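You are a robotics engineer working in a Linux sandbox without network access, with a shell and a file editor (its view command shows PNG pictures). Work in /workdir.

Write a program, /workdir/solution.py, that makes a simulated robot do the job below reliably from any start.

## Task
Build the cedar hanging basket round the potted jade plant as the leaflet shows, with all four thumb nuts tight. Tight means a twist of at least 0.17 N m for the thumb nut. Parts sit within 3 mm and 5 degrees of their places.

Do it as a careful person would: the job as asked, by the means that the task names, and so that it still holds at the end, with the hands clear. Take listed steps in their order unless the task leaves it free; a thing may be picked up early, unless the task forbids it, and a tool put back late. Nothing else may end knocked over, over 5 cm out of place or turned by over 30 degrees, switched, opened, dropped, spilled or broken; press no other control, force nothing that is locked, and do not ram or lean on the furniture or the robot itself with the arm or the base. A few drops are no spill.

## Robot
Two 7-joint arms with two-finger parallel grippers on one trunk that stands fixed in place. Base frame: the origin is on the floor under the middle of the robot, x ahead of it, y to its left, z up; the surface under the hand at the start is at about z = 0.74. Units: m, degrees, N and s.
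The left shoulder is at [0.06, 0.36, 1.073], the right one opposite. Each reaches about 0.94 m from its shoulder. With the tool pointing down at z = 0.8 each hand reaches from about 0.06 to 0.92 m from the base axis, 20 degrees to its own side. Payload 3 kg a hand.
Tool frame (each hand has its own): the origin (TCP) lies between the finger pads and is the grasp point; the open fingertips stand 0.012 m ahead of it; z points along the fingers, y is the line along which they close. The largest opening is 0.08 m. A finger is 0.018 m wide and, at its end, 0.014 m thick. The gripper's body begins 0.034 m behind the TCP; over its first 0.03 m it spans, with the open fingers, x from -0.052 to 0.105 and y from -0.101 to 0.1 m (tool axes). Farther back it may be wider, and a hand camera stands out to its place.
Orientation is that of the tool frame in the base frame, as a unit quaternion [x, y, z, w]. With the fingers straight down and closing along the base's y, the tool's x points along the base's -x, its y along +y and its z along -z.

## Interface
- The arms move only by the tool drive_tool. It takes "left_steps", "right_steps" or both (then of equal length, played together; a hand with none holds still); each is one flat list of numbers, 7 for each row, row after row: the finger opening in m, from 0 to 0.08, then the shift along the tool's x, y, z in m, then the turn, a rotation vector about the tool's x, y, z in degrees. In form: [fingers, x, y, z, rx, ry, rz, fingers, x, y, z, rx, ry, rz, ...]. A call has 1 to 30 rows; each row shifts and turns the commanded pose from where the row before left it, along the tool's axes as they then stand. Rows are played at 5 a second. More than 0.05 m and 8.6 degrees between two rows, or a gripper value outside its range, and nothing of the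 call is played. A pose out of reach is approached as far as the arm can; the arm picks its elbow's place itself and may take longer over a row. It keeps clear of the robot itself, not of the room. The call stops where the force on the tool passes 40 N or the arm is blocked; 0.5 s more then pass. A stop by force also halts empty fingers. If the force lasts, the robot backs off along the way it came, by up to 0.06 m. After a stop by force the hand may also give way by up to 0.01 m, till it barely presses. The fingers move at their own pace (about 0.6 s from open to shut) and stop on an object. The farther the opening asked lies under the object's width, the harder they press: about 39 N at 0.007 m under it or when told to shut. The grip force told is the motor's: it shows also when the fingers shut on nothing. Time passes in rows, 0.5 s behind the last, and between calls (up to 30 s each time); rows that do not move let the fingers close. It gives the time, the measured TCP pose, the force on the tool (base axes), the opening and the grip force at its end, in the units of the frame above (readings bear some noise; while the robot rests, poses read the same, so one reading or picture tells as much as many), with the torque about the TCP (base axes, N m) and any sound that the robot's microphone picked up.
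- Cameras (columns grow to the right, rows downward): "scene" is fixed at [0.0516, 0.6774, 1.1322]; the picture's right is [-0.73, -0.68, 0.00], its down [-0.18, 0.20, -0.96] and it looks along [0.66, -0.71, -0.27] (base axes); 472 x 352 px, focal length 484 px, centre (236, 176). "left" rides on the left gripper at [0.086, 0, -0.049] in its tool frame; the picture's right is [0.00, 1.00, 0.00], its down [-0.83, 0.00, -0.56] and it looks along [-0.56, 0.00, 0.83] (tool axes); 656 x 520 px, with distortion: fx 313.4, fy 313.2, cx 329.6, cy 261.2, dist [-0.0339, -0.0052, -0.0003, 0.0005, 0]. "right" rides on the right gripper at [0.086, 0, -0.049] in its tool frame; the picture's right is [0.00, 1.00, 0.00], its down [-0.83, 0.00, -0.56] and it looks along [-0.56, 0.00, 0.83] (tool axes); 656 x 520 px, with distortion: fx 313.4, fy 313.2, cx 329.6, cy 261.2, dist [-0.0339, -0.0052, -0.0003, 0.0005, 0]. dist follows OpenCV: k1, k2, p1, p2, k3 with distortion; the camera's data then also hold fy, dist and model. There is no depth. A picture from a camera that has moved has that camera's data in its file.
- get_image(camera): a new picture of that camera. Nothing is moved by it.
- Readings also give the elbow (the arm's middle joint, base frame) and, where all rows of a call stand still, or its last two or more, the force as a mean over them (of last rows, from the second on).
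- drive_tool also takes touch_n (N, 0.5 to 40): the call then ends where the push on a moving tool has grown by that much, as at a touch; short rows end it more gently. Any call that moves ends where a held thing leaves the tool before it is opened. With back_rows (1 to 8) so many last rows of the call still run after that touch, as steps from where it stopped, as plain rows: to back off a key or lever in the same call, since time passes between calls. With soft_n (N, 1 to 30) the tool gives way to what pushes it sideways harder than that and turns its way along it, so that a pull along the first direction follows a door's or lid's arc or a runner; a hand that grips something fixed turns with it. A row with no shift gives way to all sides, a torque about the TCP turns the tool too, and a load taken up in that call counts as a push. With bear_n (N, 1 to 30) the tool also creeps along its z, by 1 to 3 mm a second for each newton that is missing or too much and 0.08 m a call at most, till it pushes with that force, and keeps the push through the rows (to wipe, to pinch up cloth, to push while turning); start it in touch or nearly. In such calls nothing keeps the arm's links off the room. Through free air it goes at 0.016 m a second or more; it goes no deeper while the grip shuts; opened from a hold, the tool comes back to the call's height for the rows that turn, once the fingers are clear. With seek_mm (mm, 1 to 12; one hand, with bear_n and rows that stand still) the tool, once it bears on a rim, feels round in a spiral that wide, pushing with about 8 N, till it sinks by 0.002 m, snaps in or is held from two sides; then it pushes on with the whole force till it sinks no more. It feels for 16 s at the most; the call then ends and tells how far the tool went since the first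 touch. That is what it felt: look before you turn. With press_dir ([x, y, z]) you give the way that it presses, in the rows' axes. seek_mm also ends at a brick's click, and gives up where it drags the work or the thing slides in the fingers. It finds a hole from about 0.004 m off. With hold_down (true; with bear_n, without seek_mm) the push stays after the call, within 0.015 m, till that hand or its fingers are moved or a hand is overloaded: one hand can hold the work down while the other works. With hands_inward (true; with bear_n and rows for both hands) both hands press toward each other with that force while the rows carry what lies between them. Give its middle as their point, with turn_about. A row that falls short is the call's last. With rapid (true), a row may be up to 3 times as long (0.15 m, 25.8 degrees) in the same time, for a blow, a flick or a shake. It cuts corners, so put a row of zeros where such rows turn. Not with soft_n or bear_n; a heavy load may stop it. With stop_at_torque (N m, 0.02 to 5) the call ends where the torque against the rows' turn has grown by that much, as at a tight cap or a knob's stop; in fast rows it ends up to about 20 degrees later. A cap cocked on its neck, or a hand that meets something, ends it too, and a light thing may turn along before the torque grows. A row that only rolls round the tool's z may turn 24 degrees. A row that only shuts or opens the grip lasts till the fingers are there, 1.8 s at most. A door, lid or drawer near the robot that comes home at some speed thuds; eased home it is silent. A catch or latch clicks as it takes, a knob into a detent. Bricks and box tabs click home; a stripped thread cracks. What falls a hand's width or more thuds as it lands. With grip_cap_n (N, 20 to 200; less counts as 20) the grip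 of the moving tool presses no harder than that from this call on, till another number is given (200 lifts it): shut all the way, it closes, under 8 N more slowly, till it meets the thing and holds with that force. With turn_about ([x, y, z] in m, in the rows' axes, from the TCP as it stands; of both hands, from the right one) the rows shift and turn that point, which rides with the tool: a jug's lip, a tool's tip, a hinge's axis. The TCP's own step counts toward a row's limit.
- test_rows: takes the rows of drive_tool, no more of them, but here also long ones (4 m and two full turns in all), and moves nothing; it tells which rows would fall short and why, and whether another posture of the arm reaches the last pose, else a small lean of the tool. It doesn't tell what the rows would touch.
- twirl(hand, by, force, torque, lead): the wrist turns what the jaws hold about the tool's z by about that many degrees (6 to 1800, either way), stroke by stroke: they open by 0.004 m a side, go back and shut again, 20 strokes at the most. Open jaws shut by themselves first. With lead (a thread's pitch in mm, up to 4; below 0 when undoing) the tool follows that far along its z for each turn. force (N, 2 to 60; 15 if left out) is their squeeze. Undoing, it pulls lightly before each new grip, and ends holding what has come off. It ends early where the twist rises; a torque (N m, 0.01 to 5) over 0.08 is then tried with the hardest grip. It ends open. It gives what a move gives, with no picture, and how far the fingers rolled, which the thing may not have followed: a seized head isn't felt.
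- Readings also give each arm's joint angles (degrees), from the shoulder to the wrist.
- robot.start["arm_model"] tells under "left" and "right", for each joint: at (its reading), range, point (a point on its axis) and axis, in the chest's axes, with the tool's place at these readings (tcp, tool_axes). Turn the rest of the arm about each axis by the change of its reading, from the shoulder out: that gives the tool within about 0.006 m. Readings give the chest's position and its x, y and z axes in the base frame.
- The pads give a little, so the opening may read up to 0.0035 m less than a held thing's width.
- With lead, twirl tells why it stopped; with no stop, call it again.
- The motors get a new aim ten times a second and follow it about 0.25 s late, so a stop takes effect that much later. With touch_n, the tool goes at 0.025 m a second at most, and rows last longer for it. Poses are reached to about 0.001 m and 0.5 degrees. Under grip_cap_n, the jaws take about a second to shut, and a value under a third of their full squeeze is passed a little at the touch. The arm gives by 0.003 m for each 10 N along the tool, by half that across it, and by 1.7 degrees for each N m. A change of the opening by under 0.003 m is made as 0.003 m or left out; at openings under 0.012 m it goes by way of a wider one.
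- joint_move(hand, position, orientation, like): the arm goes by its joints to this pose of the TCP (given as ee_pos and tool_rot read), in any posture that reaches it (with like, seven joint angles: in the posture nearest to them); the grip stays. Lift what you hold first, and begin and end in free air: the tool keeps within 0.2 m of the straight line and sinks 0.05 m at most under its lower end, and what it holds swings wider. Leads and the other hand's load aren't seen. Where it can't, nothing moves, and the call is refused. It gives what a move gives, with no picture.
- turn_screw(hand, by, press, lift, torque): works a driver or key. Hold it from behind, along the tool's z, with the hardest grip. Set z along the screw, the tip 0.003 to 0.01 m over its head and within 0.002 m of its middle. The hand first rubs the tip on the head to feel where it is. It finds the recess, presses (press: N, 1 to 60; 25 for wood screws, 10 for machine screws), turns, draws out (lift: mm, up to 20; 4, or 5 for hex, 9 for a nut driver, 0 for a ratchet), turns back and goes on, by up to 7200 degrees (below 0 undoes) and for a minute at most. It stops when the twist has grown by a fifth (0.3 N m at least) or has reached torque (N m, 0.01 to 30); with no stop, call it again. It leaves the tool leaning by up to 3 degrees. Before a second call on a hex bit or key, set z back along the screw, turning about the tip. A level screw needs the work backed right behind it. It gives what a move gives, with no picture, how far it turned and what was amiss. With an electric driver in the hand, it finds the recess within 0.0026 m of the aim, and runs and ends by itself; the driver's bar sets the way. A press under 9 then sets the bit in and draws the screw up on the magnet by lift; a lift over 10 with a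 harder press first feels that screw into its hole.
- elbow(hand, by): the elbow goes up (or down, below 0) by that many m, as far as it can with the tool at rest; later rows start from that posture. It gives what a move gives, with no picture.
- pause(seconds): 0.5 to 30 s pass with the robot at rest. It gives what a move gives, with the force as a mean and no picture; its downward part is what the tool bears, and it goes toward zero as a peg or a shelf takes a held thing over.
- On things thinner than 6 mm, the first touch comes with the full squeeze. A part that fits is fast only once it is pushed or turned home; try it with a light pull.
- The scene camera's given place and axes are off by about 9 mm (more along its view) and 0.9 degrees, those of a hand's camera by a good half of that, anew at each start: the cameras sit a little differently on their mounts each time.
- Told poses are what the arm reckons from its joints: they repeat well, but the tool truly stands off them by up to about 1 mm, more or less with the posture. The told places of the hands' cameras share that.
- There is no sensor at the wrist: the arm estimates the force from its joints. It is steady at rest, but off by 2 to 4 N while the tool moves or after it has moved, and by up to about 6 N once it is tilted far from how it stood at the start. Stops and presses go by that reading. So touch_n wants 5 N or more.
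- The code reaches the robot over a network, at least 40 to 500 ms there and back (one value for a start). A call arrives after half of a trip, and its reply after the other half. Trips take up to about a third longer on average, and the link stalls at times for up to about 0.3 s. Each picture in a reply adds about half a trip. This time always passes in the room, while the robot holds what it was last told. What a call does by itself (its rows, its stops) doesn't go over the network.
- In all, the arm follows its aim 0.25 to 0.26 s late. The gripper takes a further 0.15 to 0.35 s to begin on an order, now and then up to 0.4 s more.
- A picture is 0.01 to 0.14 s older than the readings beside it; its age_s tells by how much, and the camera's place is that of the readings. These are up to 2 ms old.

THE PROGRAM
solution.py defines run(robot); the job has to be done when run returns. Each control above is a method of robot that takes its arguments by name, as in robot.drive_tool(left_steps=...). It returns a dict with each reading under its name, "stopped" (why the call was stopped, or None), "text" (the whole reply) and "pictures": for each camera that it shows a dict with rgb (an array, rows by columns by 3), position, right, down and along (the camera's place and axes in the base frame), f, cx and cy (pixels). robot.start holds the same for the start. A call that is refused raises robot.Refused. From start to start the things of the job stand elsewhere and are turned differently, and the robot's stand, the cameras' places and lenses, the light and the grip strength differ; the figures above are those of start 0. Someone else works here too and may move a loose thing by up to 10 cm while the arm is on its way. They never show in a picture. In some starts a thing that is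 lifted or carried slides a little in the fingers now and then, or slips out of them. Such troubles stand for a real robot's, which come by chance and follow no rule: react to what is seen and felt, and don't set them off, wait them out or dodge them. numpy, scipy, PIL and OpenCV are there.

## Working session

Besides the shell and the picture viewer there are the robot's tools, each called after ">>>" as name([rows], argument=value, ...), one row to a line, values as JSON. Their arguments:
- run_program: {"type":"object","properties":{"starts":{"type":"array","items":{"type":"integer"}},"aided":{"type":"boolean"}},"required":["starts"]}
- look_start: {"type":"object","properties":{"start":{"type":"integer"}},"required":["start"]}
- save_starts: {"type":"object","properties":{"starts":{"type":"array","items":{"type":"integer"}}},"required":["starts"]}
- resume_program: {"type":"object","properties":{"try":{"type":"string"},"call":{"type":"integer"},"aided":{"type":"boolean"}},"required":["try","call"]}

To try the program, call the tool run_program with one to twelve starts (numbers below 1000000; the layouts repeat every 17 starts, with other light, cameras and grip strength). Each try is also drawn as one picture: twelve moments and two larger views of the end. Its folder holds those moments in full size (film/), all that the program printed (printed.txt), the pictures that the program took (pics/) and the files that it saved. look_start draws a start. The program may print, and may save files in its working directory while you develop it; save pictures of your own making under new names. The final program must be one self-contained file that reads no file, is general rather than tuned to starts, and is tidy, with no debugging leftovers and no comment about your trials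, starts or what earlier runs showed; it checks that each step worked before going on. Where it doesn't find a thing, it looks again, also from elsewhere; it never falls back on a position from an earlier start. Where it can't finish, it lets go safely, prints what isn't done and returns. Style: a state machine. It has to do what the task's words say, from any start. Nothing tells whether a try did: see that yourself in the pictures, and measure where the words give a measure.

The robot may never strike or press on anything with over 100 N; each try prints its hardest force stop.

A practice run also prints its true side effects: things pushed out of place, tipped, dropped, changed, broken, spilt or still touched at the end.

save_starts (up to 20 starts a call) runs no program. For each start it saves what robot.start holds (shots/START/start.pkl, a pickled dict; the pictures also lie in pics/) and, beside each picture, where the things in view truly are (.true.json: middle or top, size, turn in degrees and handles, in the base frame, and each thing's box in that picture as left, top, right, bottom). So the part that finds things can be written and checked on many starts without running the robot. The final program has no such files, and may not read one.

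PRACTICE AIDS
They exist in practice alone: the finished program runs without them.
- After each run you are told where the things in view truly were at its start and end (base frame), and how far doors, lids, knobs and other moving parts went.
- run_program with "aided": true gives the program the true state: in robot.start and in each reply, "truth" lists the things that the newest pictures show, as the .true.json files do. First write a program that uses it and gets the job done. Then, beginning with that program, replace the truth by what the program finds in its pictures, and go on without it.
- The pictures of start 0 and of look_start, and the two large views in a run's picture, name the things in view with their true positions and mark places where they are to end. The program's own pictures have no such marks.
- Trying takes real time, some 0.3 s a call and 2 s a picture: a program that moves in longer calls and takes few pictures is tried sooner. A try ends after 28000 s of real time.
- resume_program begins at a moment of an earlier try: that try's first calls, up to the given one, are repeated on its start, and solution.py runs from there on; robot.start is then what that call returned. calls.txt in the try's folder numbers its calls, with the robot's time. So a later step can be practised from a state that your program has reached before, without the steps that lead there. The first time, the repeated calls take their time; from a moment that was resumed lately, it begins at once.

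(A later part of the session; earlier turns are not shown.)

```bash
cd /workdir; cat src/18_find.py src/20_arm.py src/22_room.py
```

```text
# ---------------------------------------------------------------- finding things in a set of views

CELL = 0.0025
NEAREST = 0.35                        # nothing is put down nearer to the robot than this
LEAFLET_LEAN = 0.45                   # the leaflet leans back by at least this much for each metre of height
GRID = np.stack(np.meshgrid(np.arange(0.24, 1.06, CELL), np.arange(-0.72, 0.56, CELL), indexing="ij"), -1)


def stencil(shape, yaw, heights, growth=0.0):
    """A grid mask of what a shape fills between two heights, round its origin."""
    half = int((np.abs(shape.cloud[:, :2]).max() * 1.5 + growth) / CELL) + 2
    mask = np.zeros((2 * half + 1,) * 2, np.uint8)
    for part in shape.solids:
        points = part.surface() @ spin("z", yaw).T
        points = points[(points[:, 2] >= heights[0]) & (points[:, 2] <= heights[1])]
        if len(points):
            cv2.fillConvexPoly(mask, cv2.convexHull(np.rint(points[:, 1::-1] / CELL + half).astype(np.int32)), 1)
    return grown(mask, growth)


def grown(mask, by):
    size = 2 * int(round(abs(by) / CELL)) + 1
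    operation = cv2.dilate if by > 0 else cv2.erode
    return operation(mask.astype(np.uint8), cv2.getStructuringElement(cv2.MORPH_ELLIPSE, (size, size))) > 0


def footprint(things, growth):
    mask = np.zeros(GRID.shape[:2], np.uint8)
    for thing in things:
        cells = np.rint((thing.cloud[:, :2] - GRID[0, 0]) / CELL).astype(np.int32)
        cv2.fillConvexPoly(mask, cv2.convexHull(cells[:, ::-1].copy()), 1)
    return grown(mask, growth)


class Finder:
    """Lays the views over each other on level planes, and finds the things where they agree."""

    def __init__(self, views, level):
        self.views, self.level = views, level

    def counts(self, height, *names):
        """For each cell of a plane, how many views show each of these materials there."""
        points = np.dstack([GRID[::2, ::2], np.full(GRID[::2, ::2].shape[:2], self.level + height)])
        fine = np.indices(GRID.shape[:2], np.float32)[::-1] / 2
        sums = np.zeros((len(names),) + GRID.shape[:2], np.float32)
        for view in self.views:
            near = np.linalg.norm(points - view.camera.p, axis=2, keepdims=True) < 0.62
            coarse = np.dstack([view.project(points), near]).astype(np.float32)
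            pixels = cv2.remap(coarse, *fine, cv2.INTER_LINEAR, borderMode=cv2.BORDER_REPLICATE)
            shown = view.sample("open", pixels) * pixels[..., 2]
            sums += [shown * view.sample(name, pixels) for name in names]
        return sums

    def evidence(self, height, name):
        """Near one where views see the material and none sees the table."""
        hits, misses = self.counts(height, name, "table")
        return hits / (hits + 3 * misses + 0.7)

    def candidates(self, layers, shape, yaws, least, apart, count):
        """Level poses at which the shape's slices, each given as (map, heights), fit best."""
        best, best_yaw = np.full(GRID.shape[:2], -1.0, np.float32), np.zeros(GRID.shape[:2])
        for yaw in yaws:
            score = 0
            for values, heights in layers:
                inside = stencil(shape, yaw, heights)
                border = grown(inside, 0.0075) & ~grown(inside, 0.0025)
                kernel = inside / inside.sum() - 0.6 * border / border.sum()
                score = score + cv2.filter2D(values, -1, kernel.astype(np.float32)) / len(layers)
            best_yaw[score > best] = yaw
            best = np.maximum(best, score)
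        poses = []
        while len(poses) < count and best.max() > least:
            cell = np.unravel_index(best.argmax(), best.shape)
            poses.append(flat_pose(*GRID[cell], self.level - shape.low[2], best_yaw[cell]))
            best[np.linalg.norm(GRID - GRID[cell], axis=2) < apart] = -1
        return poses

    def tried(self, shape, pose, scene, give=ON_TABLE):
        """A thing fitted from this pose on, and how well it fits."""
        thing = Thing(shape, pose)
        share, count = fit(thing, best_views(thing, self.views), scene, give, (0.008, 0.004, 0.002))
        return (share if count > 20 else 0.0), thing

    def best(self, shape, poses, scene, least):
        share, thing = max([self.tried(shape, pose, scene) for pose in poses] + [(0.0, None)], key=lambda pair: pair[0])
        return thing if share > least else None

    def floor(self, scene):
        layers = [(self.evidence(RAIL_TOP - 0.002, "wood"), (0.02, RAIL_TOP)), (self.evidence(0.008, "wood"), (0, 0.02))]
        poses = self.candidates(layers, FLOOR, np.arange(0, 180, 4.0), 0.15, 0.04, 3)
        return self.best(FLOOR, [pose @ flat_pose(0, 0, 0, yaw) for pose in poses for yaw in (0, 90)], scene, 0.5)

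    def plant(self, scene):
        layers = [(self.evidence(z, "green"), (z - 0.012, z + 0.012)) for z in (0.025, 0.055)]
        plant = self.best(PLANT, self.candidates(layers, PLANT, [0.0], 0.15, 0.04, 4), scene, 0.5)
        if plant:
            offsets = GRID - plant.pose.p[:2]
            weight = sum(self.evidence(z, "green") ** 4 for z in (0.115, 0.13, 0.145))
            weight *= np.linalg.norm(offsets, axis=2) < 0.06
            spread = (weight * (offsets[..., 0] + 1j * offsets[..., 1]) ** 2).sum()
            plant.pose = Pose(plant.pose.p, spin("z", np.degrees(np.angle(spread)) / 2 - 90))
        return plant

    def hanger(self, scene):
        layers = []
        for z in (0.002, 0.025, 0.05):
            hits, seen = self.counts(z, "wire", "open")
            layers.append((hits / (seen + 1.5), (z - 0.006, z + 0.006)))
        hanger = self.best(HANGER, self.candidates(layers, HANGER, np.arange(0, 90, 2.0), 0.01, 0.02, 5), scene, 0.45)
        if hanger:
            turned = [hanger.pose @ flat_pose(0, 0, 0, yaw) for yaw in (0, 90)]
            loop = np.array([part.a for part in HANGER.solids if part.material == "loop"])
            hanger.pose = max(turned, key=lambda pose: sum(view.at("wire", pose(loop)).sum() for view in self.views))
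        return hanger

    def several(self, shape, layers, yaws, scene, wanted):
        found = []
        for pose in self.candidates(layers, shape, yaws, 0.2, 0.012, 8 * wanted):
            taken = footprint(scene + found, -0.003)
            if len(found) < wanted and (taken & footprint([Thing(shape, pose)], 0)).sum() < 30 * shape.radius / 0.1:
                thing = self.best(shape, [pose], scene + found, 0.55)
                found += [thing] if thing else []
        return found

    def slats(self, scene, wanted):
        wood = self.evidence(SLAT_SIDE - 0.001, "wood") * ~footprint([t for t in scene if t.shape is FLOOR], 0.004)
        return self.several(SLAT, [(wood, (-1, 1))], np.arange(0, 180, 2.0), scene, wanted)

    def nuts(self, scene, wanted):
        return self.several(NUT, [(self.evidence(0.012, "brass"), (-1, 1))], [0.0], scene, wanted)

    def surroundings(self, things):
        """The cells of the table that are free for the job, and points on the walls of all that is not part of it."""
        table, white, seen = self.counts(0.0, "table", "white", "open")
        own = footprint(things, 0.008)
        leaflet = grown(grown(grown((white > 0.45 * seen + 0.2) & ~own, -0.0075), 0.0575), -0.05)
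        other = grown(grown((table < 0.25 * seen + 0.3) & ~own & ~grown(leaflet, 0.03), -0.015), 0.015)
        for z in (0.1, 0.15, 0.2, 0.25):
            green, seen = self.counts(z, "green", "open")
            leaves = (green > 0.75 * seen) & (seen > 2.5) & ~footprint([t for t in things if t.shape is PLANT], 0.05)
            other |= grown(grown(leaves, -0.005), 0.005)
        points = []
        for mask, lean in ((leaflet, LEAFLET_LEAN), (other, 0.0)):
            wall = GRID[::3, ::3][(mask & ~grown(mask, -0.0075) & (GRID[..., 0] > NEAREST))[::3, ::3]]
            points += [np.c_[wall + (lean * z, 0), np.full(len(wall), self.level + z)] for z in np.arange(0.005, 0.28, 0.01)]
        return ~leaflet & ~other & (GRID[..., 0] > NEAREST), np.vstack(points)


# ---------------------------------------------------------------- arms

class Trouble(Exception):
    """A step did not work; the state machine looks again and retries."""


Posture = namedtuple("Posture", "spare bend roll wrist")


class Chain:
    """Reach and wrist range of one arm, from the model that the robot tells."""

    def __init__(self, model, chest):
        points = chest(np.array(model["point"], float))
        axes = unit(np.array(model["axis"], float)) @ chest.R.T
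        tool = chest @ Pose(model["tcp"], np.array(model["tool_axes"], float).T)
        self.shoulder = points[1]
        self.upper = np.linalg.norm(points[3] - points[1])
        self.fore = np.linalg.norm(points[5] - points[3])
        self.kink = np.arccos(abs(axes[4] @ unit(points[5] - points[3])))
        wrist = tool.inverse()(points[5])
        self.length, self.crank = -wrist[2], np.linalg.norm(wrist[:2])
        self.sense = np.sign(axes[6] @ tool.R[:, 2])
        self.zero = model["at"][6] + self.sense * bearing(wrist)
        self.bend_range, self.roll_range = np.array(model["range"][5:], float)

    def posture(self, pose):
        """With the elbow up: the spare reach, the angles of the last two joints, and the wrist's frame."""
        z = pose.R[:, 2]
        flange = pose.p - self.length * z
        left = heading(bearing(flange - self.shoulder) + 90)
        outward = unit(cross(z, left))
        wrist = flange - self.crank * outward
        span = np.linalg.norm(wrist - self.shoulder)
        line = (wrist - self.shoulder) / span
        dip = np.arccos(min((span ** 2 + self.fore ** 2 - self.upper ** 2) / (2 * span * self.fore), 1)) + self.kink
        forearm = np.cos(dip) * line + np.sin(dip) * cross(left, line)
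        hinge = cross(outward, z)
        back = unit(forearm @ hinge * hinge - forearm)
        middle = self.roll_range.mean()
        return Posture(spare=min(self.upper + self.fore - span, span - 0.2),
                       bend=np.degrees(np.arctan2(forearm @ outward, forearm @ z)),
                       roll=middle + wrap(self.zero - self.sense * bearing(-outward @ pose.R) - middle),
                       wrist=Pose(wrist, np.stack([back, cross(hinge, back), hinge], 1)))

    def reaches(self, pose, spare=0.012, play=12.0):
        posture = self.posture(pose)
        return (posture.spare >= spare and posture.bend >= self.bend_range[0] + play
                and self.roll_range[0] + play <= posture.roll <= self.roll_range[1] - play)

    def path(self, a, b, step=0.04, turn=8.0):
        """Poses on the straight way from a to b, turning the way round that the wrist allows."""
        swing = b.R @ a.R.T
        yaw = np.degrees(np.arctan2(swing[1, 0] - swing[0, 1], swing[0, 0] + swing[1, 1]))
        wanted = (wrap(bearing(b.p - self.shoulder) - bearing(a.p - self.shoulder))
                  - self.sense * (self.posture(b).roll - self.posture(a).roll))
        if a.gap(b)[1] > 20:
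            yaw = wanted + wrap(yaw - wanted)
        lean = rotvec(spin("z", -yaw) @ swing)
        angle = np.hypot(yaw, np.degrees(np.linalg.norm(lean)))
        n = int(max(1, np.ceil(np.linalg.norm(b.p - a.p) / step), np.ceil(angle / turn)))
        return [Pose(a.p + (b.p - a.p) * t, spin("z", yaw * t) @ rotation(lean * t) @ a.R)
                for t in np.arange(1, n + 1) / n]


class Arm:
    """One arm: its readings, its commanded pose, its gripper and its camera."""

    def __init__(self, robot, name):
        self.robot, self.name = robot, name
        self.side = 1.0 if name == "left" else -1.0
        start = robot.start
        chest = Pose(start["chest position"], np.array(start["chest axes"], float).T)
        self.chain = Chain(start["arm_model"][name], chest)
        self.read(start)
        self.aim = self.pose
        self.opening = min(self.width, OPEN)
        self.lens = Lens(start["pictures"][name], self.pose)
        self.parking = Pose([0.36, 0.46 * self.side, 1.15], DOWN)
        self.load = None

    def read(self, reply):
        own = self.name + "_"
        self.pose = Pose(reply[own + "ee_pos"], Rotation.from_quat(reply[own + "tool_rot"]).as_matrix())
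        self.force = np.array(reply[own + "contact_force"], float)
        self.torque = np.array(reply[own + "torque"], float)
        self.width = reply[own + "grip_width"]
        self.stopped = reply["stopped"]

    def play(self, poses, **options):
        """Drives through poses, one a row. Returns False if the robot stopped on the way."""
        for first in range(0, len(poses), 30):
            rows, last = [], self.aim
            for pose in poses[first:first + 30]:
                step = last.inverse() @ pose
                rows += [self.opening, *step.p, *np.degrees(rotvec(step.R))]
                last = pose
            self.read(self.robot.drive_tool(**{self.name + "_steps": [float(v) for v in rows]}, **options))
            self.aim = last
            if self.stopped:
                self.aim = self.pose
                return False
        return True

    def move(self, *goals, step=0.04, turn=8.0, rest=0, **options):
        """Moves straight from goal to goal, with a still row at each corner and `rest` of them at the end."""
        poses, last = [], self.aim
        for goal in goals:
            if last.gap(goal)[0] > 1e-5 or last.gap(goal)[1] > 1e-3:
                poses += poses[-1:] + self.chain.path(last, goal, step, turn)
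            last = goal
        return self.play(poses + [last] * rest, **options)

    def go(self, *goals, **options):
        """Moves through free air and comes to rest."""
        if not self.move(*goals, rest=3, **options):
            raise Trouble("the %s hand was stopped: %s" % (self.name, self.stopped))
        self.aim = self.pose
        if self.pose.gap(goals[-1])[0] > 0.012:
            raise Trouble("the %s hand fell short" % self.name)

    def jaws(self, opening, rest=2, **options):
        self.opening = opening
        return self.play([self.aim] * rest, **options)

    def look(self):
        picture = self.robot.get_image(camera=self.name)["pictures"][self.name]
        view = View(picture, self.pose, self.width, self.lens)
        self.pose = view.tool
        return view


# ---------------------------------------------------------------- room for the hand

class Hull:
    """Boxes (low and high corner), or the upright cylinders in them, that want a margin of free room."""

    def __init__(self, boxes, margin, rounded=False):
        low, high = np.moveaxis(np.array(boxes, float), 1, 0)
        self.middles, self.halves, self.rounded = (low + high) / 2, (high - low) / 2 + margin, rounded
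        self.corners = (self.middles + self.halves * (2 * np.array(list(np.ndindex(2, 2, 2)))[:, None] - 1)).reshape(-1, 3)
        self.middle = (self.corners.min(0) + self.corners.max(0)) / 2
        self.radius = np.linalg.norm(self.corners - self.middle, axis=1).max()

    def gaps(self, points):
        offsets = np.abs(points[:, None] - self.middles)
        if self.rounded:
            offsets[..., 0] = offsets[..., 1] = np.hypot(offsets[..., 0], offsets[..., 1])
        return (offsets - self.halves).max(2).min(1)


# In the tool's frame: the gripper's body, the box and the camera on it, and the last two links.
PALM = Hull([((-0.021, -0.102, -0.075), (0.021, 0.102, -0.034)), ((-0.033, -0.102, -0.105), (0.033, 0.102, -0.075)),
             ((-0.053, -0.018, -0.079), (-0.02, 0.018, -0.045)), ((0.02, -0.012, -0.105), (0.05, 0.012, -0.083)),
             ((0.05, -0.012, -0.095), (0.075, 0.012, -0.07)), ((0.071, -0.016, -0.09), (0.113, 0.016, -0.059)),
             ((0.08, -0.016, -0.06), (0.103, 0.016, -0.05))], 0.003)
FLANGE = Hull([((-0.044, -0.044, -0.265), (0.044, 0.044, -0.105)), ((-0.088, -0.088, -0.155), (0.088, 0.088, -0.113)),
               ((-0.056, -0.056, -0.265), (0.056, 0.056, -0.155))], 0.005, rounded=True)
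# In the wrist's frame: x toward the elbow, z along the wrist's hinge to the arm's left.
WRIST = Hull([((-0.055, -0.055, -0.045), (0.055, 0.055, 0.13))], 0.01, rounded=True)
FOREARM = Hull([((0, -0.055, 0.03), (0.12, 0.055, 0.13)), ((0.12, -0.055, -0.055), (0.22, 0.055, 0.1)),
                ((0.22, -0.06, -0.06), (0.39, 0.06, 0.06))], 0.01)


def hand_hulls(tool, opening):
    """The frames and hulls of a hand at a tool pose."""
    return [(tool, Hull(finger_boxes(opening), 0.001)), (tool, PALM), (tool, FLANGE)]


def arm_hulls(arm, tool, opening):
    wrist = arm.chain.posture(tool).wrist
    return hand_hulls(tool, opening) + [(wrist, WRIST), (wrist, FOREARM)]


def thing_hull(shape, pose, margin=0.0):
    """A thing's box, with a margin at its sides."""
    return [(pose, Hull([(shape.low - (margin, margin, -0.004), shape.high + (margin, margin, 0))], 0.0))]


class Room:
    """The points of some things and of the fixed surroundings, above a table."""
    SIGHT = 0.03

    def __init__(self, things, fixed, level):
        clouds = [thing.cloud for thing in things] + [fixed]
        self.things, self.level = things, level
        self.points = np.vstack(clouds)
        self.squares = (self.points ** 2).sum(1)
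        self.owners = np.repeat(np.arange(len(clouds)), [len(cloud) for cloud in clouds])

    def gaps(self, hulls):
        """The gap from the hulls to each thing, then to the fixed surroundings, then to the table."""
        gaps = np.full(len(self.things) + 2, self.SIGHT)
        for frame, hull in hulls:
            middle = frame(hull.middle)
            near = self.squares - 2 * self.points @ middle + middle @ middle < (hull.radius + self.SIGHT) ** 2
            np.minimum.at(gaps, self.owners[near], hull.gaps((self.points[near] - frame.p) @ frame.R))
            gaps[-1] = min(gaps[-1], frame(hull.corners)[:, 2].min() - self.level)
        return gaps

    def clear(self, hulls, margin=0.0):
        gaps = self.gaps(hulls)
        return gaps[:-1].min() > margin and gaps[-1] > 0

    def in_the_way(self, hulls, margin=0.0):
        """The loose things that the hulls meet; None if they meet what can't be moved."""
        gaps = self.gaps(hulls)
        met = [thing for thing, gap in zip(self.things, gaps) if gap <= margin]
        return met if gaps[-2] > margin and gaps[-1] > 0 and all(thing.loose for thing in met) else None
```

```bash
cd /workdir; cat src/24_grips.py src/26_world.py
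```

```text
# ---------------------------------------------------------------- seats and ways to take hold

HOVER = 0.06                          # the hand looks from this far above a grip
NUT_PITCH = -10.0                     # the hand leans away from the hanger by this much at a nut


def slat_seat(layer, side):
    turn = spin("z", 90 * (layer % 2))
    return Pose(turn @ (0, side * ROD_OFFSET, RAIL_TOP + (layer + 0.5) * SLAT_SIDE), turn)


# Where the parts belong in the floor's frame, in the leaflet's order.
SEATS = {SLAT: [slat_seat(layer, side) for layer in range(3) for side in (-1, 1)],
         PLANT: [Pose(BOARD_TOP * UP)],
         HANGER: [Pose(STACK_TOP * UP)],
         NUT: [Pose(corner + (STACK_TOP + EYE_THICKNESS + NUT_HEIGHT / 2) * UP) for corner in CORNERS]}


class Use(Enum):
    BUILD = "held so that it can be built in"
    CARRY = "held so that it can be put elsewhere"
    SLIDE = "gripped and slid over the table"
    RAKE = "drawn nearer by the fingertips behind it"


# The tool's pose in the thing's frame, the opening on the way there, the width once shut, and a cost.
Grip = namedtuple("Grip", "use pose opening width cost")


def slat_grips():
    for yaw, pitch, along, opening in product((0, 180), (15, 0, 30), (0, 0.03, -0.03, 0.06, -0.06, -0.08), (0.032, 0.025)):
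        use = Use.BUILD if pitch == 15 and along == 0 else Use.CARRY
        pose = Pose((along - 0.004) * heading(yaw) + 0.0065 * UP, tool_axes(yaw, pitch))
        yield Grip(use, pose, opening, SLAT_SIDE, 3 * abs(along) + abs(pitch - 15) / 150 - 10 * opening)
    for yaw, pitch, along in product((90, 270), (35, -30, 45), (0, 0.03, -0.03, 0.055, -0.055, 0.08, -0.08)):
        axes = tool_axes(yaw + 180 * (pitch < 0), pitch)
        edge = np.array([along, 0, SLAT_SIDE / 2]) - SLAT_SIDE / 2 * heading(yaw)
        pose = Pose(edge + axes @ (0.0115 * np.sign(pitch), 0, -0.004), axes)
        yield Grip(Use.RAKE, pose, float(np.clip(0.16 - 2 * abs(along), 0.0, 0.06)), None, 6 * abs(along))


def nut_grips():
    for yaw, pitch in product(range(0, 360, 20), (NUT_PITCH, 20)):
        use = Use.BUILD if pitch == NUT_PITCH else Use.CARRY
        yield Grip(use, Pose(0.009 * UP, tool_axes(yaw, pitch)), 0.035, 0.0245, abs(pitch) / 100)


def plant_grips():
    for yaw, pitch in product((90, 270), (0, 12)):
        yield Grip(Use.BUILD, Pose(0.129 * UP, tool_axes(yaw, pitch)), 0.04, 0.0165, pitch / 50)


def hanger_grips():
    for yaw, pitch in product((0, 180), (0, 12, 24)):
        axes = tool_axes(yaw, pitch)
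        yield Grip(Use.BUILD, Pose(0.2245 * UP - 0.009 * axes[:, 2], axes), 0.03, 0.0046, pitch / 100)
    for yaw, pitch in product(range(0, 360, 15), (50, 60)):
        yield Grip(Use.CARRY, Pose(0.195 * UP, tool_axes(yaw, pitch)), 0.06, 0.026, pitch / 100)


def bar_grips(bar):
    """Grips for sliding the basket by one of its rails or slats, given by its pose in the floor's frame."""
    for yaw, along, pitch in product((0, 180), (0, 0.03, 0.045, -0.045), (0, 15)):
        pose = bar @ Pose(along * heading(yaw) + 0.0105 * UP, tool_axes(yaw, pitch))
        yield Grip(Use.SLIDE, pose, 0.032, SLAT_SIDE, abs(along) + pitch / 100)


def fitting(shape, grips):
    """Those grips in which the hand clears the thing itself."""
    room = Room([], shape.cloud, shape.low[2])
    return [grip for grip in grips if room.clear(hand_hulls(grip.pose, grip.opening))]


GRIPS = {shape: fitting(shape, grips()) for shape, grips in
         ((SLAT, slat_grips), (NUT, nut_grips), (PLANT, plant_grips), (HANGER, hanger_grips))}
RAILS = [flat_pose(side * ROD_OFFSET, 0, RAIL_TOP - SLAT_SIDE / 2, 90) for side in (-1, 1)]


# ---------------------------------------------------------------- planning

# A thing's way to a goal pose in one grip, and the loose things that have to go first.
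Move = namedtuple("Move", "arm thing grip goal blockers")


class Stroke(namedtuple("Stroke", "arm low high")):
    """The yaws between which an arm's hand can turn at a rod without meeting the hanger."""

    @property
    def width(self):
        return self.high - self.low


# Turned like this and standing about here, the basket offers each rod to one of the arms.
NUT_SITE = flat_pose(0.54, -0.04, 0, -33)
LEAST_STROKE = 70
UPPER_WORKS = np.vstack([SEATS[shape][0](shape.cloud) for shape in (PLANT, HANGER)])
WHOLE_BASKET = np.vstack([UPPER_WORKS, FLOOR.cloud] + [seat(SLAT.cloud) for seat in SEATS[SLAT]])


class World:
    """Where everything is, and what the hands can do there."""

    def __init__(self, arms, level, things, free, fixed):
        self.arms, self.level, self.things, self.free, self.fixed = arms, level, things, free, fixed
        self.floor = next(thing for thing in things if thing.shape is FLOOR)
        self.goal = None

    def loose(self, shape):
        return [thing for thing in self.things if thing.shape is shape and thing.loose]

    def built(self, shape=None):
        return [thing for thing in self.things if thing.base is self.floor and shape in (None, thing.shape)]

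    def open_seats(self, shape):
        """The seats that are next for a kind of part."""
        seats = [seat for seat in SEATS[shape] if all(seat.gap(thing.place)[0] > 0.016 for thing in self.built(shape))]
        return [seat for seat in seats if seat.p[2] < seats[0].p[2] + 0.001]

    def room(self, *without):
        return Room([thing for thing in self.things if thing not in without], self.fixed, self.level)

    def access(self, arm, tool, opening, room, margin=0.0):
        """The loose things in the hand's way down to a pose; None if it can't go there."""
        if not (arm.chain.reaches(tool) and arm.chain.reaches(tool.raised(HOVER))):
            return None
        hulls = arm_hulls(arm, tool, opening) + [hull for z in (0.02, 0.05) for hull in hand_hulls(tool.raised(z), opening)]
        return room.in_the_way(hulls, margin)

    def route(self, arm, goal):
        """Corners of a way up, across and down to a tool pose, as low as it is clear."""
        room, chain = self.room(arm.load), arm.chain

        def clear(tool, margin):
            hulls = arm_hulls(arm, tool, max(arm.opening, arm.width))
            hulls += thing_hull(arm.load.shape, tool @ arm.load.place, 0.004) if arm.load else []
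            return chain.reaches(tool, 0.003, 3.0) and room.clear(hulls, margin)

        for margin in (0.012, 0.003, -0.001):
            ends = [arm.aim, goal]
            for z in np.arange(min(arm.aim.p[2], goal.p[2]), 1.26, 0.015):
                higher = [end.raised(max(0.0, z - end.p[2])) for end in ends]
                ends = [new if chain.reaches(new, 0.008, 3.0) else old for new, old in zip(higher, ends)]
                way = [ends[0]] + chain.path(*ends, 0.02, 6.0)
                if all(clear(tool, margin) for tool in way[::4] + way):
                    return ends + [goal]
        raise Trouble("no clear way for the %s hand" % arm.name)

    # ------------------------------------------------------------ single moves

    def strain(self, arm, tool):
        posture = arm.chain.posture(tool)
        return 3 * max(0.0, 0.08 - posture.spare) + abs(posture.roll - arm.chain.roll_range.mean()) / 1500

    def grips(self, thing, uses):
        """The ways to reach for a thing where it is, as (cost, arm, grip)."""
        found = [(grip.cost + self.strain(arm, thing.pose @ grip.pose), arm, grip)
                 for grip in GRIPS[thing.shape] if grip.use in uses
                 for arm in self.arms if arm.chain.reaches(thing.pose @ grip.pose)]
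        return sorted(found, key=lambda entry: entry[0])

    def transfer(self, things, goals, uses):
        """The best move of one of the things to one of the poses that goals(arm, grip) gives, or None."""
        options = []
        for thing in things:
            for cost, arm, grip in self.grips(thing, uses):
                options += [(cost + self.strain(arm, goal @ grip.pose) + thing.pose.gap(goal)[0] + thing.pose.gap(goal)[1] / 900,
                             Move(arm, thing, grip, goal, None)) for goal in goals(arm, grip) if arm.chain.reaches(goal @ grip.pose)]
        options.sort(key=lambda option: option[0])
        rooms, best = {}, None
        for margin in (0.0015, 0.0):
            for _, move in options:
                if move.thing not in rooms:
                    rooms[move.thing] = self.room(move.thing)
                blockers = []
                for pose in (move.thing.pose, move.goal):
                    met = self.access(move.arm, pose @ move.grip.pose, move.grip.opening, rooms[move.thing], margin)
                    blockers = None if met is None else blockers + [thing for thing in met if thing not in blockers]
                    if blockers is None or best and len(blockers) >= len(best.blockers):
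                        break
                else:
                    best = move._replace(blockers=blockers)
                    if not blockers:
                        return best
        return best

    def spots(self, thing, kept):
        """Poses for a thing on the bare table outside the cells `kept`, the nearest first."""
        taken = ~self.free | kept | footprint([Thing(FLOOR, self.goal or self.floor.pose)], 0.11 if thing.shape.tall else 0.03)
        for other in self.things:
            if other is not thing:
                wide = thing.shape.tall and other.shape.tall or PLANT in (thing.shape, other.shape)
                taken = taken | footprint([other], 0.05 if wide else 0.028)
        found = []
        for turn in {SLAT: range(-90, 91, 30), HANGER: (-30, 0, 30), PLANT: (-45, 0, 45, 90)}.get(thing.shape, (0,)):
            yaw = thing.pose.yaw + turn
            outline = stencil(thing.shape, yaw, (-1, 1), 0.005).astype(np.float32)
            overlap = cv2.filter2D(taken.astype(np.float32), -1, outline)
            for x, y in GRID[::12, ::12][overlap[::12, ::12] < 0.5]:
                pose = flat_pose(x, y, self.level - thing.shape.low[2], yaw)
                far = [np.linalg.norm((pose.p - arm.chain.shoulder)[:2]) > 0.76 for arm in self.arms]
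                if not all(far):
                    found.append((np.linalg.norm(pose.p - thing.pose.p) + abs(turn) / 1000 + 0.08 * any(far), pose))
        return [pose for _, pose in sorted(found, key=lambda entry: entry[0])]

    def holds(self, thing, uses, room, count=8):
        """The cheapest few (arm, grip) that nothing hinders."""
        found = []
        for margin in (0.0015, 0.0):
            for _, arm, grip in self.grips(thing, uses):
                if len(found) < count and self.access(arm, thing.pose @ grip.pose, grip.opening, room, margin) == []:
                    found.append((arm, grip))
            if found:
                break
        return found

    def shift(self, thing, kept, good=lambda pose: True):
        """A move of a thing to the nearest good spot outside the cells `kept`, or None."""
        holds, room = self.holds(thing, (Use.BUILD, Use.CARRY), self.room(thing)), self.later_room(thing)
        for spot in self.spots(thing, kept)[:400] if holds else []:
            for arm, grip in holds:
                if self.access(arm, spot @ grip.pose, grip.opening + 0.006, room, 0.003) == []:
                    if good(spot):
                        return Move(arm, thing, grip, spot, [])
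                    break
        return None

    def rake(self, thing, good=lambda pose: True):
        """A move that draws a slat nearer, to the first good place or else as far as it goes; or None."""
        room, best = self.room(thing), None
        for arm, grip in self.holds(thing, (Use.RAKE,), room, 4):
            way = unit(at_height(-(thing.pose @ grip.pose).R[:, 2], 0))
            if way @ unit(arm.chain.shoulder - thing.pose.p) < 0.3:
                continue
            for length in np.arange(0.01, 0.13, 0.01):
                goal = thing.pose.shifted(length * way)
                if self.access(arm, goal @ grip.pose, grip.opening, room) != [] or not room.clear(thing_hull(SLAT, goal, 0.015 * (length > 0.02))):
                    break
                if length > 0.025 and good(goal.shifted(-0.01 * way)):
                    return Move(arm, thing, grip, goal, [])
                if length > 0.045 and (best is None or best.grip is grip and length < 0.075):
                    best = Move(arm, thing, grip, goal, [])
        return best

    def make_way(self, blockers, kept):
        """A move that gets one of these things out of the cells `kept`, or else frees one of them; or None."""
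        for thing in sorted(blockers, key=lambda thing: thing.pose.p[0]):
            move = self.shift(thing, kept)
            if move:
                return move
        for thing in blockers:
            blocked = self.transfer([thing], lambda arm, grip: [thing.pose], (Use.BUILD, Use.CARRY))
            for other in blocked.blockers if blocked else []:
                move = self.shift(other, kept | around(thing.pose.p, 0.14))
                if move:
                    return move
        return next(filter(None, map(self.rake, blockers)), None)

    def toward(self, things, goals):
        """The next move toward building one of the things in: that move itself, or one that prepares it."""
        direct = self.transfer(things, goals, (Use.BUILD,))
        if direct and not direct.blockers:
            return direct, True
        if direct:
            kept = around((direct.thing.pose @ direct.grip.pose).p, 0.13) | around(direct.goal.p, 0.13)
            move = self.make_way(direct.blockers, kept)
            if move:
                return move, False
        for thing in sorted(things, key=lambda thing: thing.pose.p[0]):
            def good(pose):
                old, thing.pose = thing.pose, pose
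                move = self.transfer([thing], goals, (Use.BUILD,))
                thing.pose = old
                return move and not move.blockers

            raked = self.rake(thing, good)
            move = raked if raked and good(raked.goal) else self.shift(thing, False, good) or raked
            if move:
                return move, False
        move = self.make_way(things, around(self.floor.pose.p, 0.15))
        if move is None:
            raise Trouble("no way to take the %s" % things[0].shape.name)
        return move, False

    def nut_goals(self, seat, strokes):
        """The nut is set on its rod halfway through a stroke."""
        tools = {stroke.arm: Pose(self.floor.pose(seat.p), tool_axes(stroke.low + stroke.width / 2, NUT_PITCH)) for stroke in strokes}
        return lambda arm, grip: [Pose(tools[arm].p, tools[arm].R @ grip.pose.R.T)] if arm in tools else []

    def seat_goals(self, shape):
        poses = [self.floor.pose @ seat @ flat_pose(0, 0, 0, yaw) for seat in self.open_seats(shape) for yaw in (0, 180)]
        return lambda arm, grip: poses

    # ------------------------------------------------------------ where the basket has to stand

    def strokes(self, floor, seat):
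        """For each arm its widest stroke at a rod of the whole basket, with the floor at the pose `floor`."""
        room = Room([], np.vstack([self.fixed, floor(UPPER_WORKS)]), self.level)
        nut = floor(seat.p)
        for arm in self.arms:
            best, low = Stroke(arm, 0, 0), None
            for yaw in bearing(floor.p - nut) + np.arange(-70, 71, 5.0):
                tools = [Pose(nut + z * UP, tool_axes(yaw, NUT_PITCH)) for z in (0.009, 0.035)]
                if all(arm.chain.reaches(tool) and room.clear(arm_hulls(arm, tool, 0.035)[1:]) for tool in tools):
                    low = yaw if low is None else low
                    best = Stroke(arm, low, yaw) if yaw - low > best.width else best
                else:
                    low = None
            yield best

    def workable(self, floor, least=LEAST_STROKE):
        """Whether all nuts can be turned with the floor at this pose."""
        return all(any(stroke.width >= least for stroke in self.strokes(floor, seat)) for seat in SEATS[NUT])

    def next_rod(self):
        """The seat of a nut that is hardest to work at, and the strokes that are good there."""
        choices = []
        for seat in self.open_seats(NUT):
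            strokes = list(self.strokes(self.floor.pose, seat))
            widest = max(stroke.width for stroke in strokes)
            strokes = [stroke for stroke in strokes if stroke.width >= min(widest, 100)]
            choices.append(((len(strokes), widest), seat, strokes))
        return min(choices, key=lambda choice: choice[0])[1:]

    def later_room(self, thing):
        """The room round a thing once the whole basket stands at its site."""
        others = [other for other in self.things if other is not thing]
        return Room(others, np.vstack([self.fixed, (self.goal or self.floor.pose)(WHOLE_BASKET)]), self.level)

    def stranded(self, goal):
        """The loose things that the basket at a goal would keep the hands from."""
        room = Room([], goal(WHOLE_BASKET), self.level)
        return [thing for thing in self.things if thing.loose and np.linalg.norm(thing.pose.p - goal.p) < 0.27
                and not self.holds(thing, (Use.BUILD,), room, 1)]

    def sweep(self, goal):
        """The floor's poses on its way to a goal: toward the robot, then sideways, then round."""
        start = self.floor.pose
        corners = [start, Pose([goal.p[0], *start.p[1:]], start.R), Pose(goal.p, start.R), goal]
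        poses = [start]
        for a, b in zip(corners, corners[1:]):
            count = int(max(a.gap(b)[0] / 0.03, a.gap(b)[1] / 6)) + 1
            poses += [a.nudged(a.twist_to(b) * (i + 1) / count) for i in range(count)]
        return poses

    def slide(self, goal):
        """A move that slides the basket to a goal, or None."""
        bars = [thing.place for thing in self.built(SLAT)] or RAILS
        grips = [grip for bar in bars if bar.p[2] > max(bar.p[2] for bar in bars) - 0.01 for grip in bar_grips(bar)]
        whole, others = self.room(), self.room(self.floor, *self.built())
        poses = self.sweep(goal)
        swept = others.in_the_way([hull for pose in poses[1:] for hull in thing_hull(FLOOR, pose, 0.006)])
        swept = swept if swept is None else list(dict.fromkeys(swept + self.stranded(goal)))
        options = [(grip.cost + self.strain(arm, self.floor.pose @ grip.pose) + self.strain(arm, goal @ grip.pose), arm, grip)
                   for grip in grips for arm in self.arms if swept is not None]
        best = None
        for _, arm, grip in sorted(options, key=lambda option: option[0]):
            met = [self.access(arm, pose @ grip.pose, grip.opening, others if i else whole) for i, pose in enumerate(poses[::2] + [goal])]
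            rolls = [arm.chain.posture(pose @ grip.pose).roll for pose in poses]
            if None not in met and np.ptp(rolls) < 150:
                blockers = list(dict.fromkeys(sum(met, swept)))
                if best is None or len(blockers) < len(best.blockers):
                    best = Move(arm, self.floor, grip, goal, blockers)
                if len(blockers) == len(swept):
                    break
        return best

    def toward_site(self):
        """The next move toward getting the basket to a workable place."""
        self.goal = self.goal or self.site()
        move = self.slide(self.goal)
        if move and move.blockers:
            tools = [around((pose @ move.grip.pose).p, 0.12) for pose in (self.floor.pose, self.goal)]
            kept = footprint([Thing(FLOOR, pose) for pose in self.sweep(self.goal)], 0.015)
            tall = any(thing.shape.tall for thing in move.blockers)
            move = self.make_way(move.blockers, kept | np.any(tools, 0) if tall else kept)
        if move is None:
            raise Trouble("no way to bring the basket within reach")
        return move

    def site(self):
        """The workable pose for the floor that takes the least moving of things."""
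        start, others = self.floor.pose, self.room(self.floor, *self.built())
        options = []
        for dx, dy, turn in product(np.arange(-0.04, 0.07, 0.02), np.arange(-0.08, 0.07, 0.02), (-5, 0, 5)):
            goal = flat_pose(*NUT_SITE.p[:2] + (dx, dy), self.level, start.yaw + wrap(NUT_SITE.yaw - start.yaw, 90) + turn)
            hulls = [hull for pose in self.sweep(goal)[1:] for hull in thing_hull(FLOOR, pose, 0.006)]
            met = others.in_the_way(hulls + thing_hull(FLOOR, goal, 0.045))
            if met is not None:
                near = sum(thing.shape.tall and np.linalg.norm(thing.pose.p - goal.p) < 0.22 for thing in others.things)
                options.append((len(met) + near + 4 * np.hypot(dx, dy) + abs(turn) / 50, goal))
        options.sort(key=lambda option: option[0])
        for least in (LEAST_STROKE + 20, LEAST_STROKE + 5):
            for _, goal in options:
                if self.workable(goal, least) and self.slide(goal):
                    return goal
        raise Trouble("no place for the basket")


def around(point, radius):
    return np.linalg.norm(GRID - point[:2], axis=2) < radius
```

```bash
cd /workdir; cat src/x_exp.py src/x_log.py src/x_util.py dev.py t_plan.py
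```

```text
SURVEY = {"right": [(0.50, -0.32, 1.05, 0, 25), (0.62, -0.42, 1.08, 0, 10), (0.66, -0.52, 1.08, 50, 10), (0.72, -0.25, 1.08, -55, 10),
                    (0.58, -0.08, 1.03, -55, 0), (0.58, -0.08, 1.03, 0, -5), (0.58, -0.04, 1.03, 70, 0), (0.60, -0.04, 1.03, 130, 10),
                    (0.68, -0.04, 1.03, 185, 0), (0.74, -0.32, 1.08, 170, 25)],
          "left": [(0.48, 0.16, 1.05, 0, 25), (0.62, 0.15, 1.06, 0, 10), (0.58, 0.10, 1.03, 55, 0), (0.58, 0.10, 1.03, 0, -5),
                   (0.58, 0.10, 1.03, -70, 0), (0.60, 0.10, 1.03, -130, 10), (0.68, 0.10, 1.03, -185, 0), (0.74, 0.12, 1.08, -180, 25)]}
def run(robot):
    arms = {h: Arm(robot, h) for h in HANDS}; views = []
    for h, o in (("left", "right"), ("right", "left")):
        A, O = arms[h], arms[o]
        O.move(Pose(at_height(O.aim.p, 1.12), O.aim.R), O.parking)
        A.move(Pose(at_height(A.aim.p, 1.08), A.aim.R)); own = []
        for x, y, z, yaw, pitch in SURVEY[h]:
            A.move(Pose([x, y, z], tool_axes(yaw, pitch)), rest=3); own.append(A.look())
        level = calibrate(A.lens, own, 0.74); views += own
    F = Finder(views, level); plant = F.plant([]); hanger = F.hanger([])
    A = arms["right"]; A.opening = 0.04
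    # hanger by its loop
    g = [hanger.pose @ Pose(0.2335 * UP, tool_axes(yaw)) for yaw in (0, 180)]
    T = min(g, key=lambda t: abs(A.chain.posture(t).roll + 45))
    A.go(T.raised(0.06)); A.look(); A.move(T, touch_n=8, rest=3); A.look(); A.jaws(0.0, 4); A.look()
    if A.width > 0.001:
        A.move(T.raised(0.02), step=0.005); A.go(T.raised(0.08)); A.look(); show(robot, "hanger")
        A.go(T.raised(0.08).shifted([-0.05, 0, 0])); A.look(); show(robot, "hanger"); A.go(T.raised(0.08)); A.look()
        A.move(T.raised(0.01)); A.move(T, step=0.003, touch_n=8, rest=2); A.look()
    A.jaws(0.04); A.go(T.raised(0.08)); A.look(); show(robot, "hanger")
    g = [plant.pose @ Pose(0.128 * UP, tool_axes(yaw)) for yaw in (90, 270)]
    T = min(g, key=lambda t: abs(A.chain.posture(t).roll + 45)); A.opening = 0.045
    A.go(T.raised(0.19), T.raised(0.06)); A.look(); A.move(T, touch_n=8, rest=3); A.look(); A.jaws(0.0, 4); A.look(); show(robot, "jade")
    A.move(T.raised(0.02), step=0.005); A.go(T.raised(0.08)); A.look(); show(robot, "jade")
    A.go(T.raised(0.08).shifted([0, -0.05, 0])); A.go(T.raised(0.08)); A.look(); show(robot, "jade")
    A.move(T.raised(0.01)); A.move(T, step=0.003, touch_n=8, rest=2); A.look()
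    A.jaws(0.045); A.go(T.raised(0.08)); A.look(); show(robot, "jade")
    r = robot.test_rows(right_steps=[0.04, 0, 0, -0.1, 0, 0, 0, 0.04, 0.0, 0.6, 0, 0, 0, 0]); log({k: v for k, v in r.items() if k != "pictures"})


import pickle, time, builtins
_LOG = open("log.txt", "w")
_CLOCK = [0.0]
def log(*a):
    _LOG.write("%7.1f " % _CLOCK[0] + " ".join(str(x) for x in a) + "\n"); _LOG.flush()
np.set_printoptions(precision=4, suppress=True, linewidth=200)
_look, _read = Arm.look, Arm.read
_COUNT = [0]
def _look2(self):
    r = self.robot.get_image(camera=self.name)
    v = View(r["pictures"][self.name], self.pose, self.width, self.lens)
    _COUNT[0] += 1; v.number = _COUNT[0]
    pic = dict(r["pictures"][self.name]); pic["rgb"] = cv2.imencode(".png", pic["rgb"], [cv2.IMWRITE_PNG_COMPRESSION, 1])[1]
    l = self.lens
    world = [(t.shape.name, t.pose.p, t.pose.R) for t in _WORLD[0].things] if _WORLD else []
    pickle.dump(dict(hand=self.name, picture=pic, p=self.pose.p, R=self.pose.R, width=self.width, truth=r.get("truth"), clock=_CLOCK[0], world=world,
                     lens=(l.mount.p, l.mount.R, l.told_axes, l.balance)), open("v%03d.pkl" % _COUNT[0], "wb"))
    log("  look", _COUNT[0], self.name)
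    self.pose = v.tool
    return v
_WORLD = []
def _read2(self, reply):
    _read(self, reply); _CLOCK[0] = reply["clock"]
    _COUNT.append(0)
    extra = {k: v for k, v in reply.items() if not k.startswith(("left", "right", "chest")) and k not in ("stops so far", "text", "pictures", "truth", "clock", "stopped", "arm_model", "scene")}
    log("    .", self.name[0], self.pose.p, "yaw %.1f tilt %.1f" % (wrap(self.pose.yaw + 180), 180 - self.pose.tilt), "F", self.force, "Tz %.2f" % self.torque[2], "w", self.width, reply[self.name + '_gripper_force'],
        "q", np.round(reply[self.name + '_joint angles']).astype(int), "STOP " + str(self.stopped) if self.stopped else "", extra or "",
        {k: v for k, v in reply.items() if "short" in k} or "")
Arm.look, Arm.read = _look2, _read2
def things(robot, cam="scene"):
    t = robot.get_image(camera=cam)["truth"]
    return t["things"] if isinstance(t, dict) else t
def show(robot, name, cam="scene"):
    out = [t for t in things(robot, cam) if name in t["name"]]
    for t in out: log("TRUTH", t["name"], t["centre"], t["yaw"], t["tilt"])
    return out
def P(x, y, z, yaw=0, pitch=0): return Pose([x, y, z], tool_axes(yaw, pitch))
def sync(A):
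    A.play([A.aim] * 2); A.aim = A.pose
import sys, glob, pickle, json, os, re
import numpy as np, cv2
exec("".join(open(f).read() for f in sorted(glob.glob("/workdir/src/[0-9]*.py"))))
np.set_printoptions(precision=4, suppress=True, linewidth=200)
from mont import mont
def log(*a): pass
def load_view(f, lenses=None):
    d = pickle.load(open(f, "rb")); pic = dict(d["picture"]); pic["rgb"] = cv2.imdecode(pic["rgb"], 1)
    lens = None if lenses is None else lenses.get(d["hand"])
    if lens is None:
        lens = Lens.__new__(Lens); lens.mount = Pose(d["lens"][0], d["lens"][1]); lens.told_axes = d["lens"][2]; lens.balance = d["lens"][3]
        if lenses is not None: lenses[d["hand"]] = lens
    v = View(pic, Pose(d["p"], d["R"]), d["width"], lens); v.hand = d["hand"]; v.truth = d["truth"]; v.clock = d["clock"]; v.number = int(f[-7:-4])
    v.world = [Thing({s.name: s for s in (FLOOR, SLAT, NUT, PLANT, HANGER)}[n], Pose(p, R)) for n, p, R in d.get("world", [])]
    return v
def rundir(n, start=None):
    return sorted(glob.glob("/workdir/runs/%03d_start%s" % (n, "*" if start is None else start)))[0]
def load_run(d, numbers=None, share=True):
    lenses = {} if share else None
    fs = sorted(glob.glob(d + "/v[0-9]*.pkl")) if numbers is None else [d + "/v%03d.pkl" % i for i in numbers]
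    return [load_view(f, lenses) for f in fs]
def upright(v, label=True):
    im = v.rgb[::-1, ::-1, ::-1].copy()
    if label: cv2.putText(im, str(v.number), (5, 25), 0, 0.8, (0, 255, 255), 2)
    return im
def overlay(thing, view, scene=(), size=380, reach=0.004, materials=None):
    e = Edges(thing, view, scene, reach, materials)
    px = view.project(thing.cloud); lo, hi = px.min(0), px.max(0); c = (lo + hi) / 2; h = min((hi - lo).max() / 2 + 8, 330); k = size / (2 * h)
    M = np.array([[-k, 0, size / 2 + k * c[0]], [0, -k, size / 2 + k * c[1]]])
    im = cv2.warpAffine(view.rgb[..., ::-1].copy(), M, (size, size), flags=cv2.INTER_CUBIC)
    for p, n, s in zip(e.pixels, e.normals, e.shift):
        a = M @ np.r_[p, 1]
        if np.isfinite(s):
            b = M @ np.r_[p + n * s, 1]; cv2.line(im, tuple((a * 16).astype(int)), tuple((b * 16).astype(int)), (0, 255, 255), 1, cv2.LINE_AA, 4)
        cv2.circle(im, tuple((a * 16).astype(int)), 16, (255, 255, 0) if np.isfinite(s) else (0, 0, 255), -1, cv2.LINE_AA, 4)
    cv2.putText(im, str(view.number), (5, 20), 0, 0.6, (0, 255, 255), 1)
    return im
class FakeRobot:
    def __init__(self, n=0): self.start = pickle.load(open("/workdir/shots/%d/start.pkl" % n, "rb"))
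if __name__ == "__main__":
    d, cols, scale = sys.argv[1:4]
    d = d if "/" in d else glob.glob("/workdir/runs/%s*" % d)[0]
    mont([upright(v) for v in load_run(d, [int(i) for i in sys.argv[4:]])], int(cols), "/workdir/v/m.png", float(scale))
from dev import *
from t_find import draw
import time
SH={s.name:s for s in (FLOOR,SLAT,NUT,PLANT,HANGER)}
def world_of(d):
    w=pickle.load(open(d+"/world.pkl","rb")); arms=[Arm(FakeRobot(),h) for h in HANDS]
    fixed=w["leaves"]; fixed=fixed[fixed[:,0]>0.5]
    return World(arms,w["level"],[Thing(SH[n],Pose(p,R)) for n,p,R in w["things"]],w["free"]&(GRID[...,0]>NEAREST),fixed)
FAILS=[]
def say(m,t): return "%s:%s%s(%.2f,%.2f)>(%.2f,%.2f)%s"%(m.arm.name[0],m.grip.use.name[0] if not t else "*",m.thing.shape.name[0],*m.thing.pose.p[:2],*m.goal.p[:2],"")
def simulate(W,out,verbose=True):
    site=None; ims=[]; slow=0
    for n in range(45):
        t=time.time(); shape=next((s for s in (SLAT,PLANT,HANGER,NUT) if W.loose(s)),None)
        if shape is None: break
        final=False
        if shape in (SLAT,PLANT) and not W.workable(W.floor.pose):
            m=W.toward_site()
            if m.thing is W.floor: out.append("[%.0f]"%m.goal.yaw); W.goal=None
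        elif shape is NUT:
            seat,st=W.next_rod(); out.append("<%d>"%st[0].width)
            m,final=W.toward(W.loose(NUT),W.nut_goals(seat,st))
        else: m,final=W.toward(W.loose(shape),W.seat_goals(shape))
        dt=time.time()-t; slow+=dt
        out.append(say(m,final)+("{%.0fs}"%dt if dt>3 else ""))
        for a in W.arms:
            if a is not m.arm: a.aim=a.parking
        a=m.arm; a.opening=a.width=m.grip.opening
        try:
            W.route(a,(m.thing.pose@m.grip.pose).raised(HOVER)); a.aim=(m.thing.pose@m.grip.pose).raised(0.02)
            if m.grip.use in (Use.BUILD,Use.CARRY):
                a.pose=m.thing.pose@m.grip.pose; m.thing.rest_on(a); a.load=m.thing
                W.route(a,(m.goal@m.grip.pose).raised(0.09 if final else 0.02))
        except Trouble as e: out.append("!!ROUTE%d"%(a.load is not None)); FAILS.append((a,a.aim,a.load,m))
        a.load=None; m.thing.base=None; m.thing.pose=m.goal; a.aim=(m.goal@m.grip.pose).raised(HOVER)
        if final: m.thing.rest_on(W.floor)
    print(n,"moves, plan %.0fs:"%slow," ".join(out) if verbose else "")
if __name__=="__main__":
    ims=[]
    print({s.name:[sum(g.use is u for g in G) for u in Use] for s,G in GRIPS.items()})
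    for d in sorted(sum([glob.glob("runs/%s*" % a) for a in sys.argv[1:]], [])):
        print(d[-7:],end=" "); 
        out=[]; W=world_of(d)
        try: simulate(W,out)
        except Exception as e:
            print(" ".join(out),"\n   FAIL",repr(e)); pickle.dump([(t.shape.name,t.place.p,t.place.R,t.base is not None) for t in W.things],open("v/fail%s.pkl"%d.split("start")[1],"wb"))
        ims.append(draw(W.things,W.free,W.fixed))
    mont(ims,min(3,len(ims)),"v/m.png")
```

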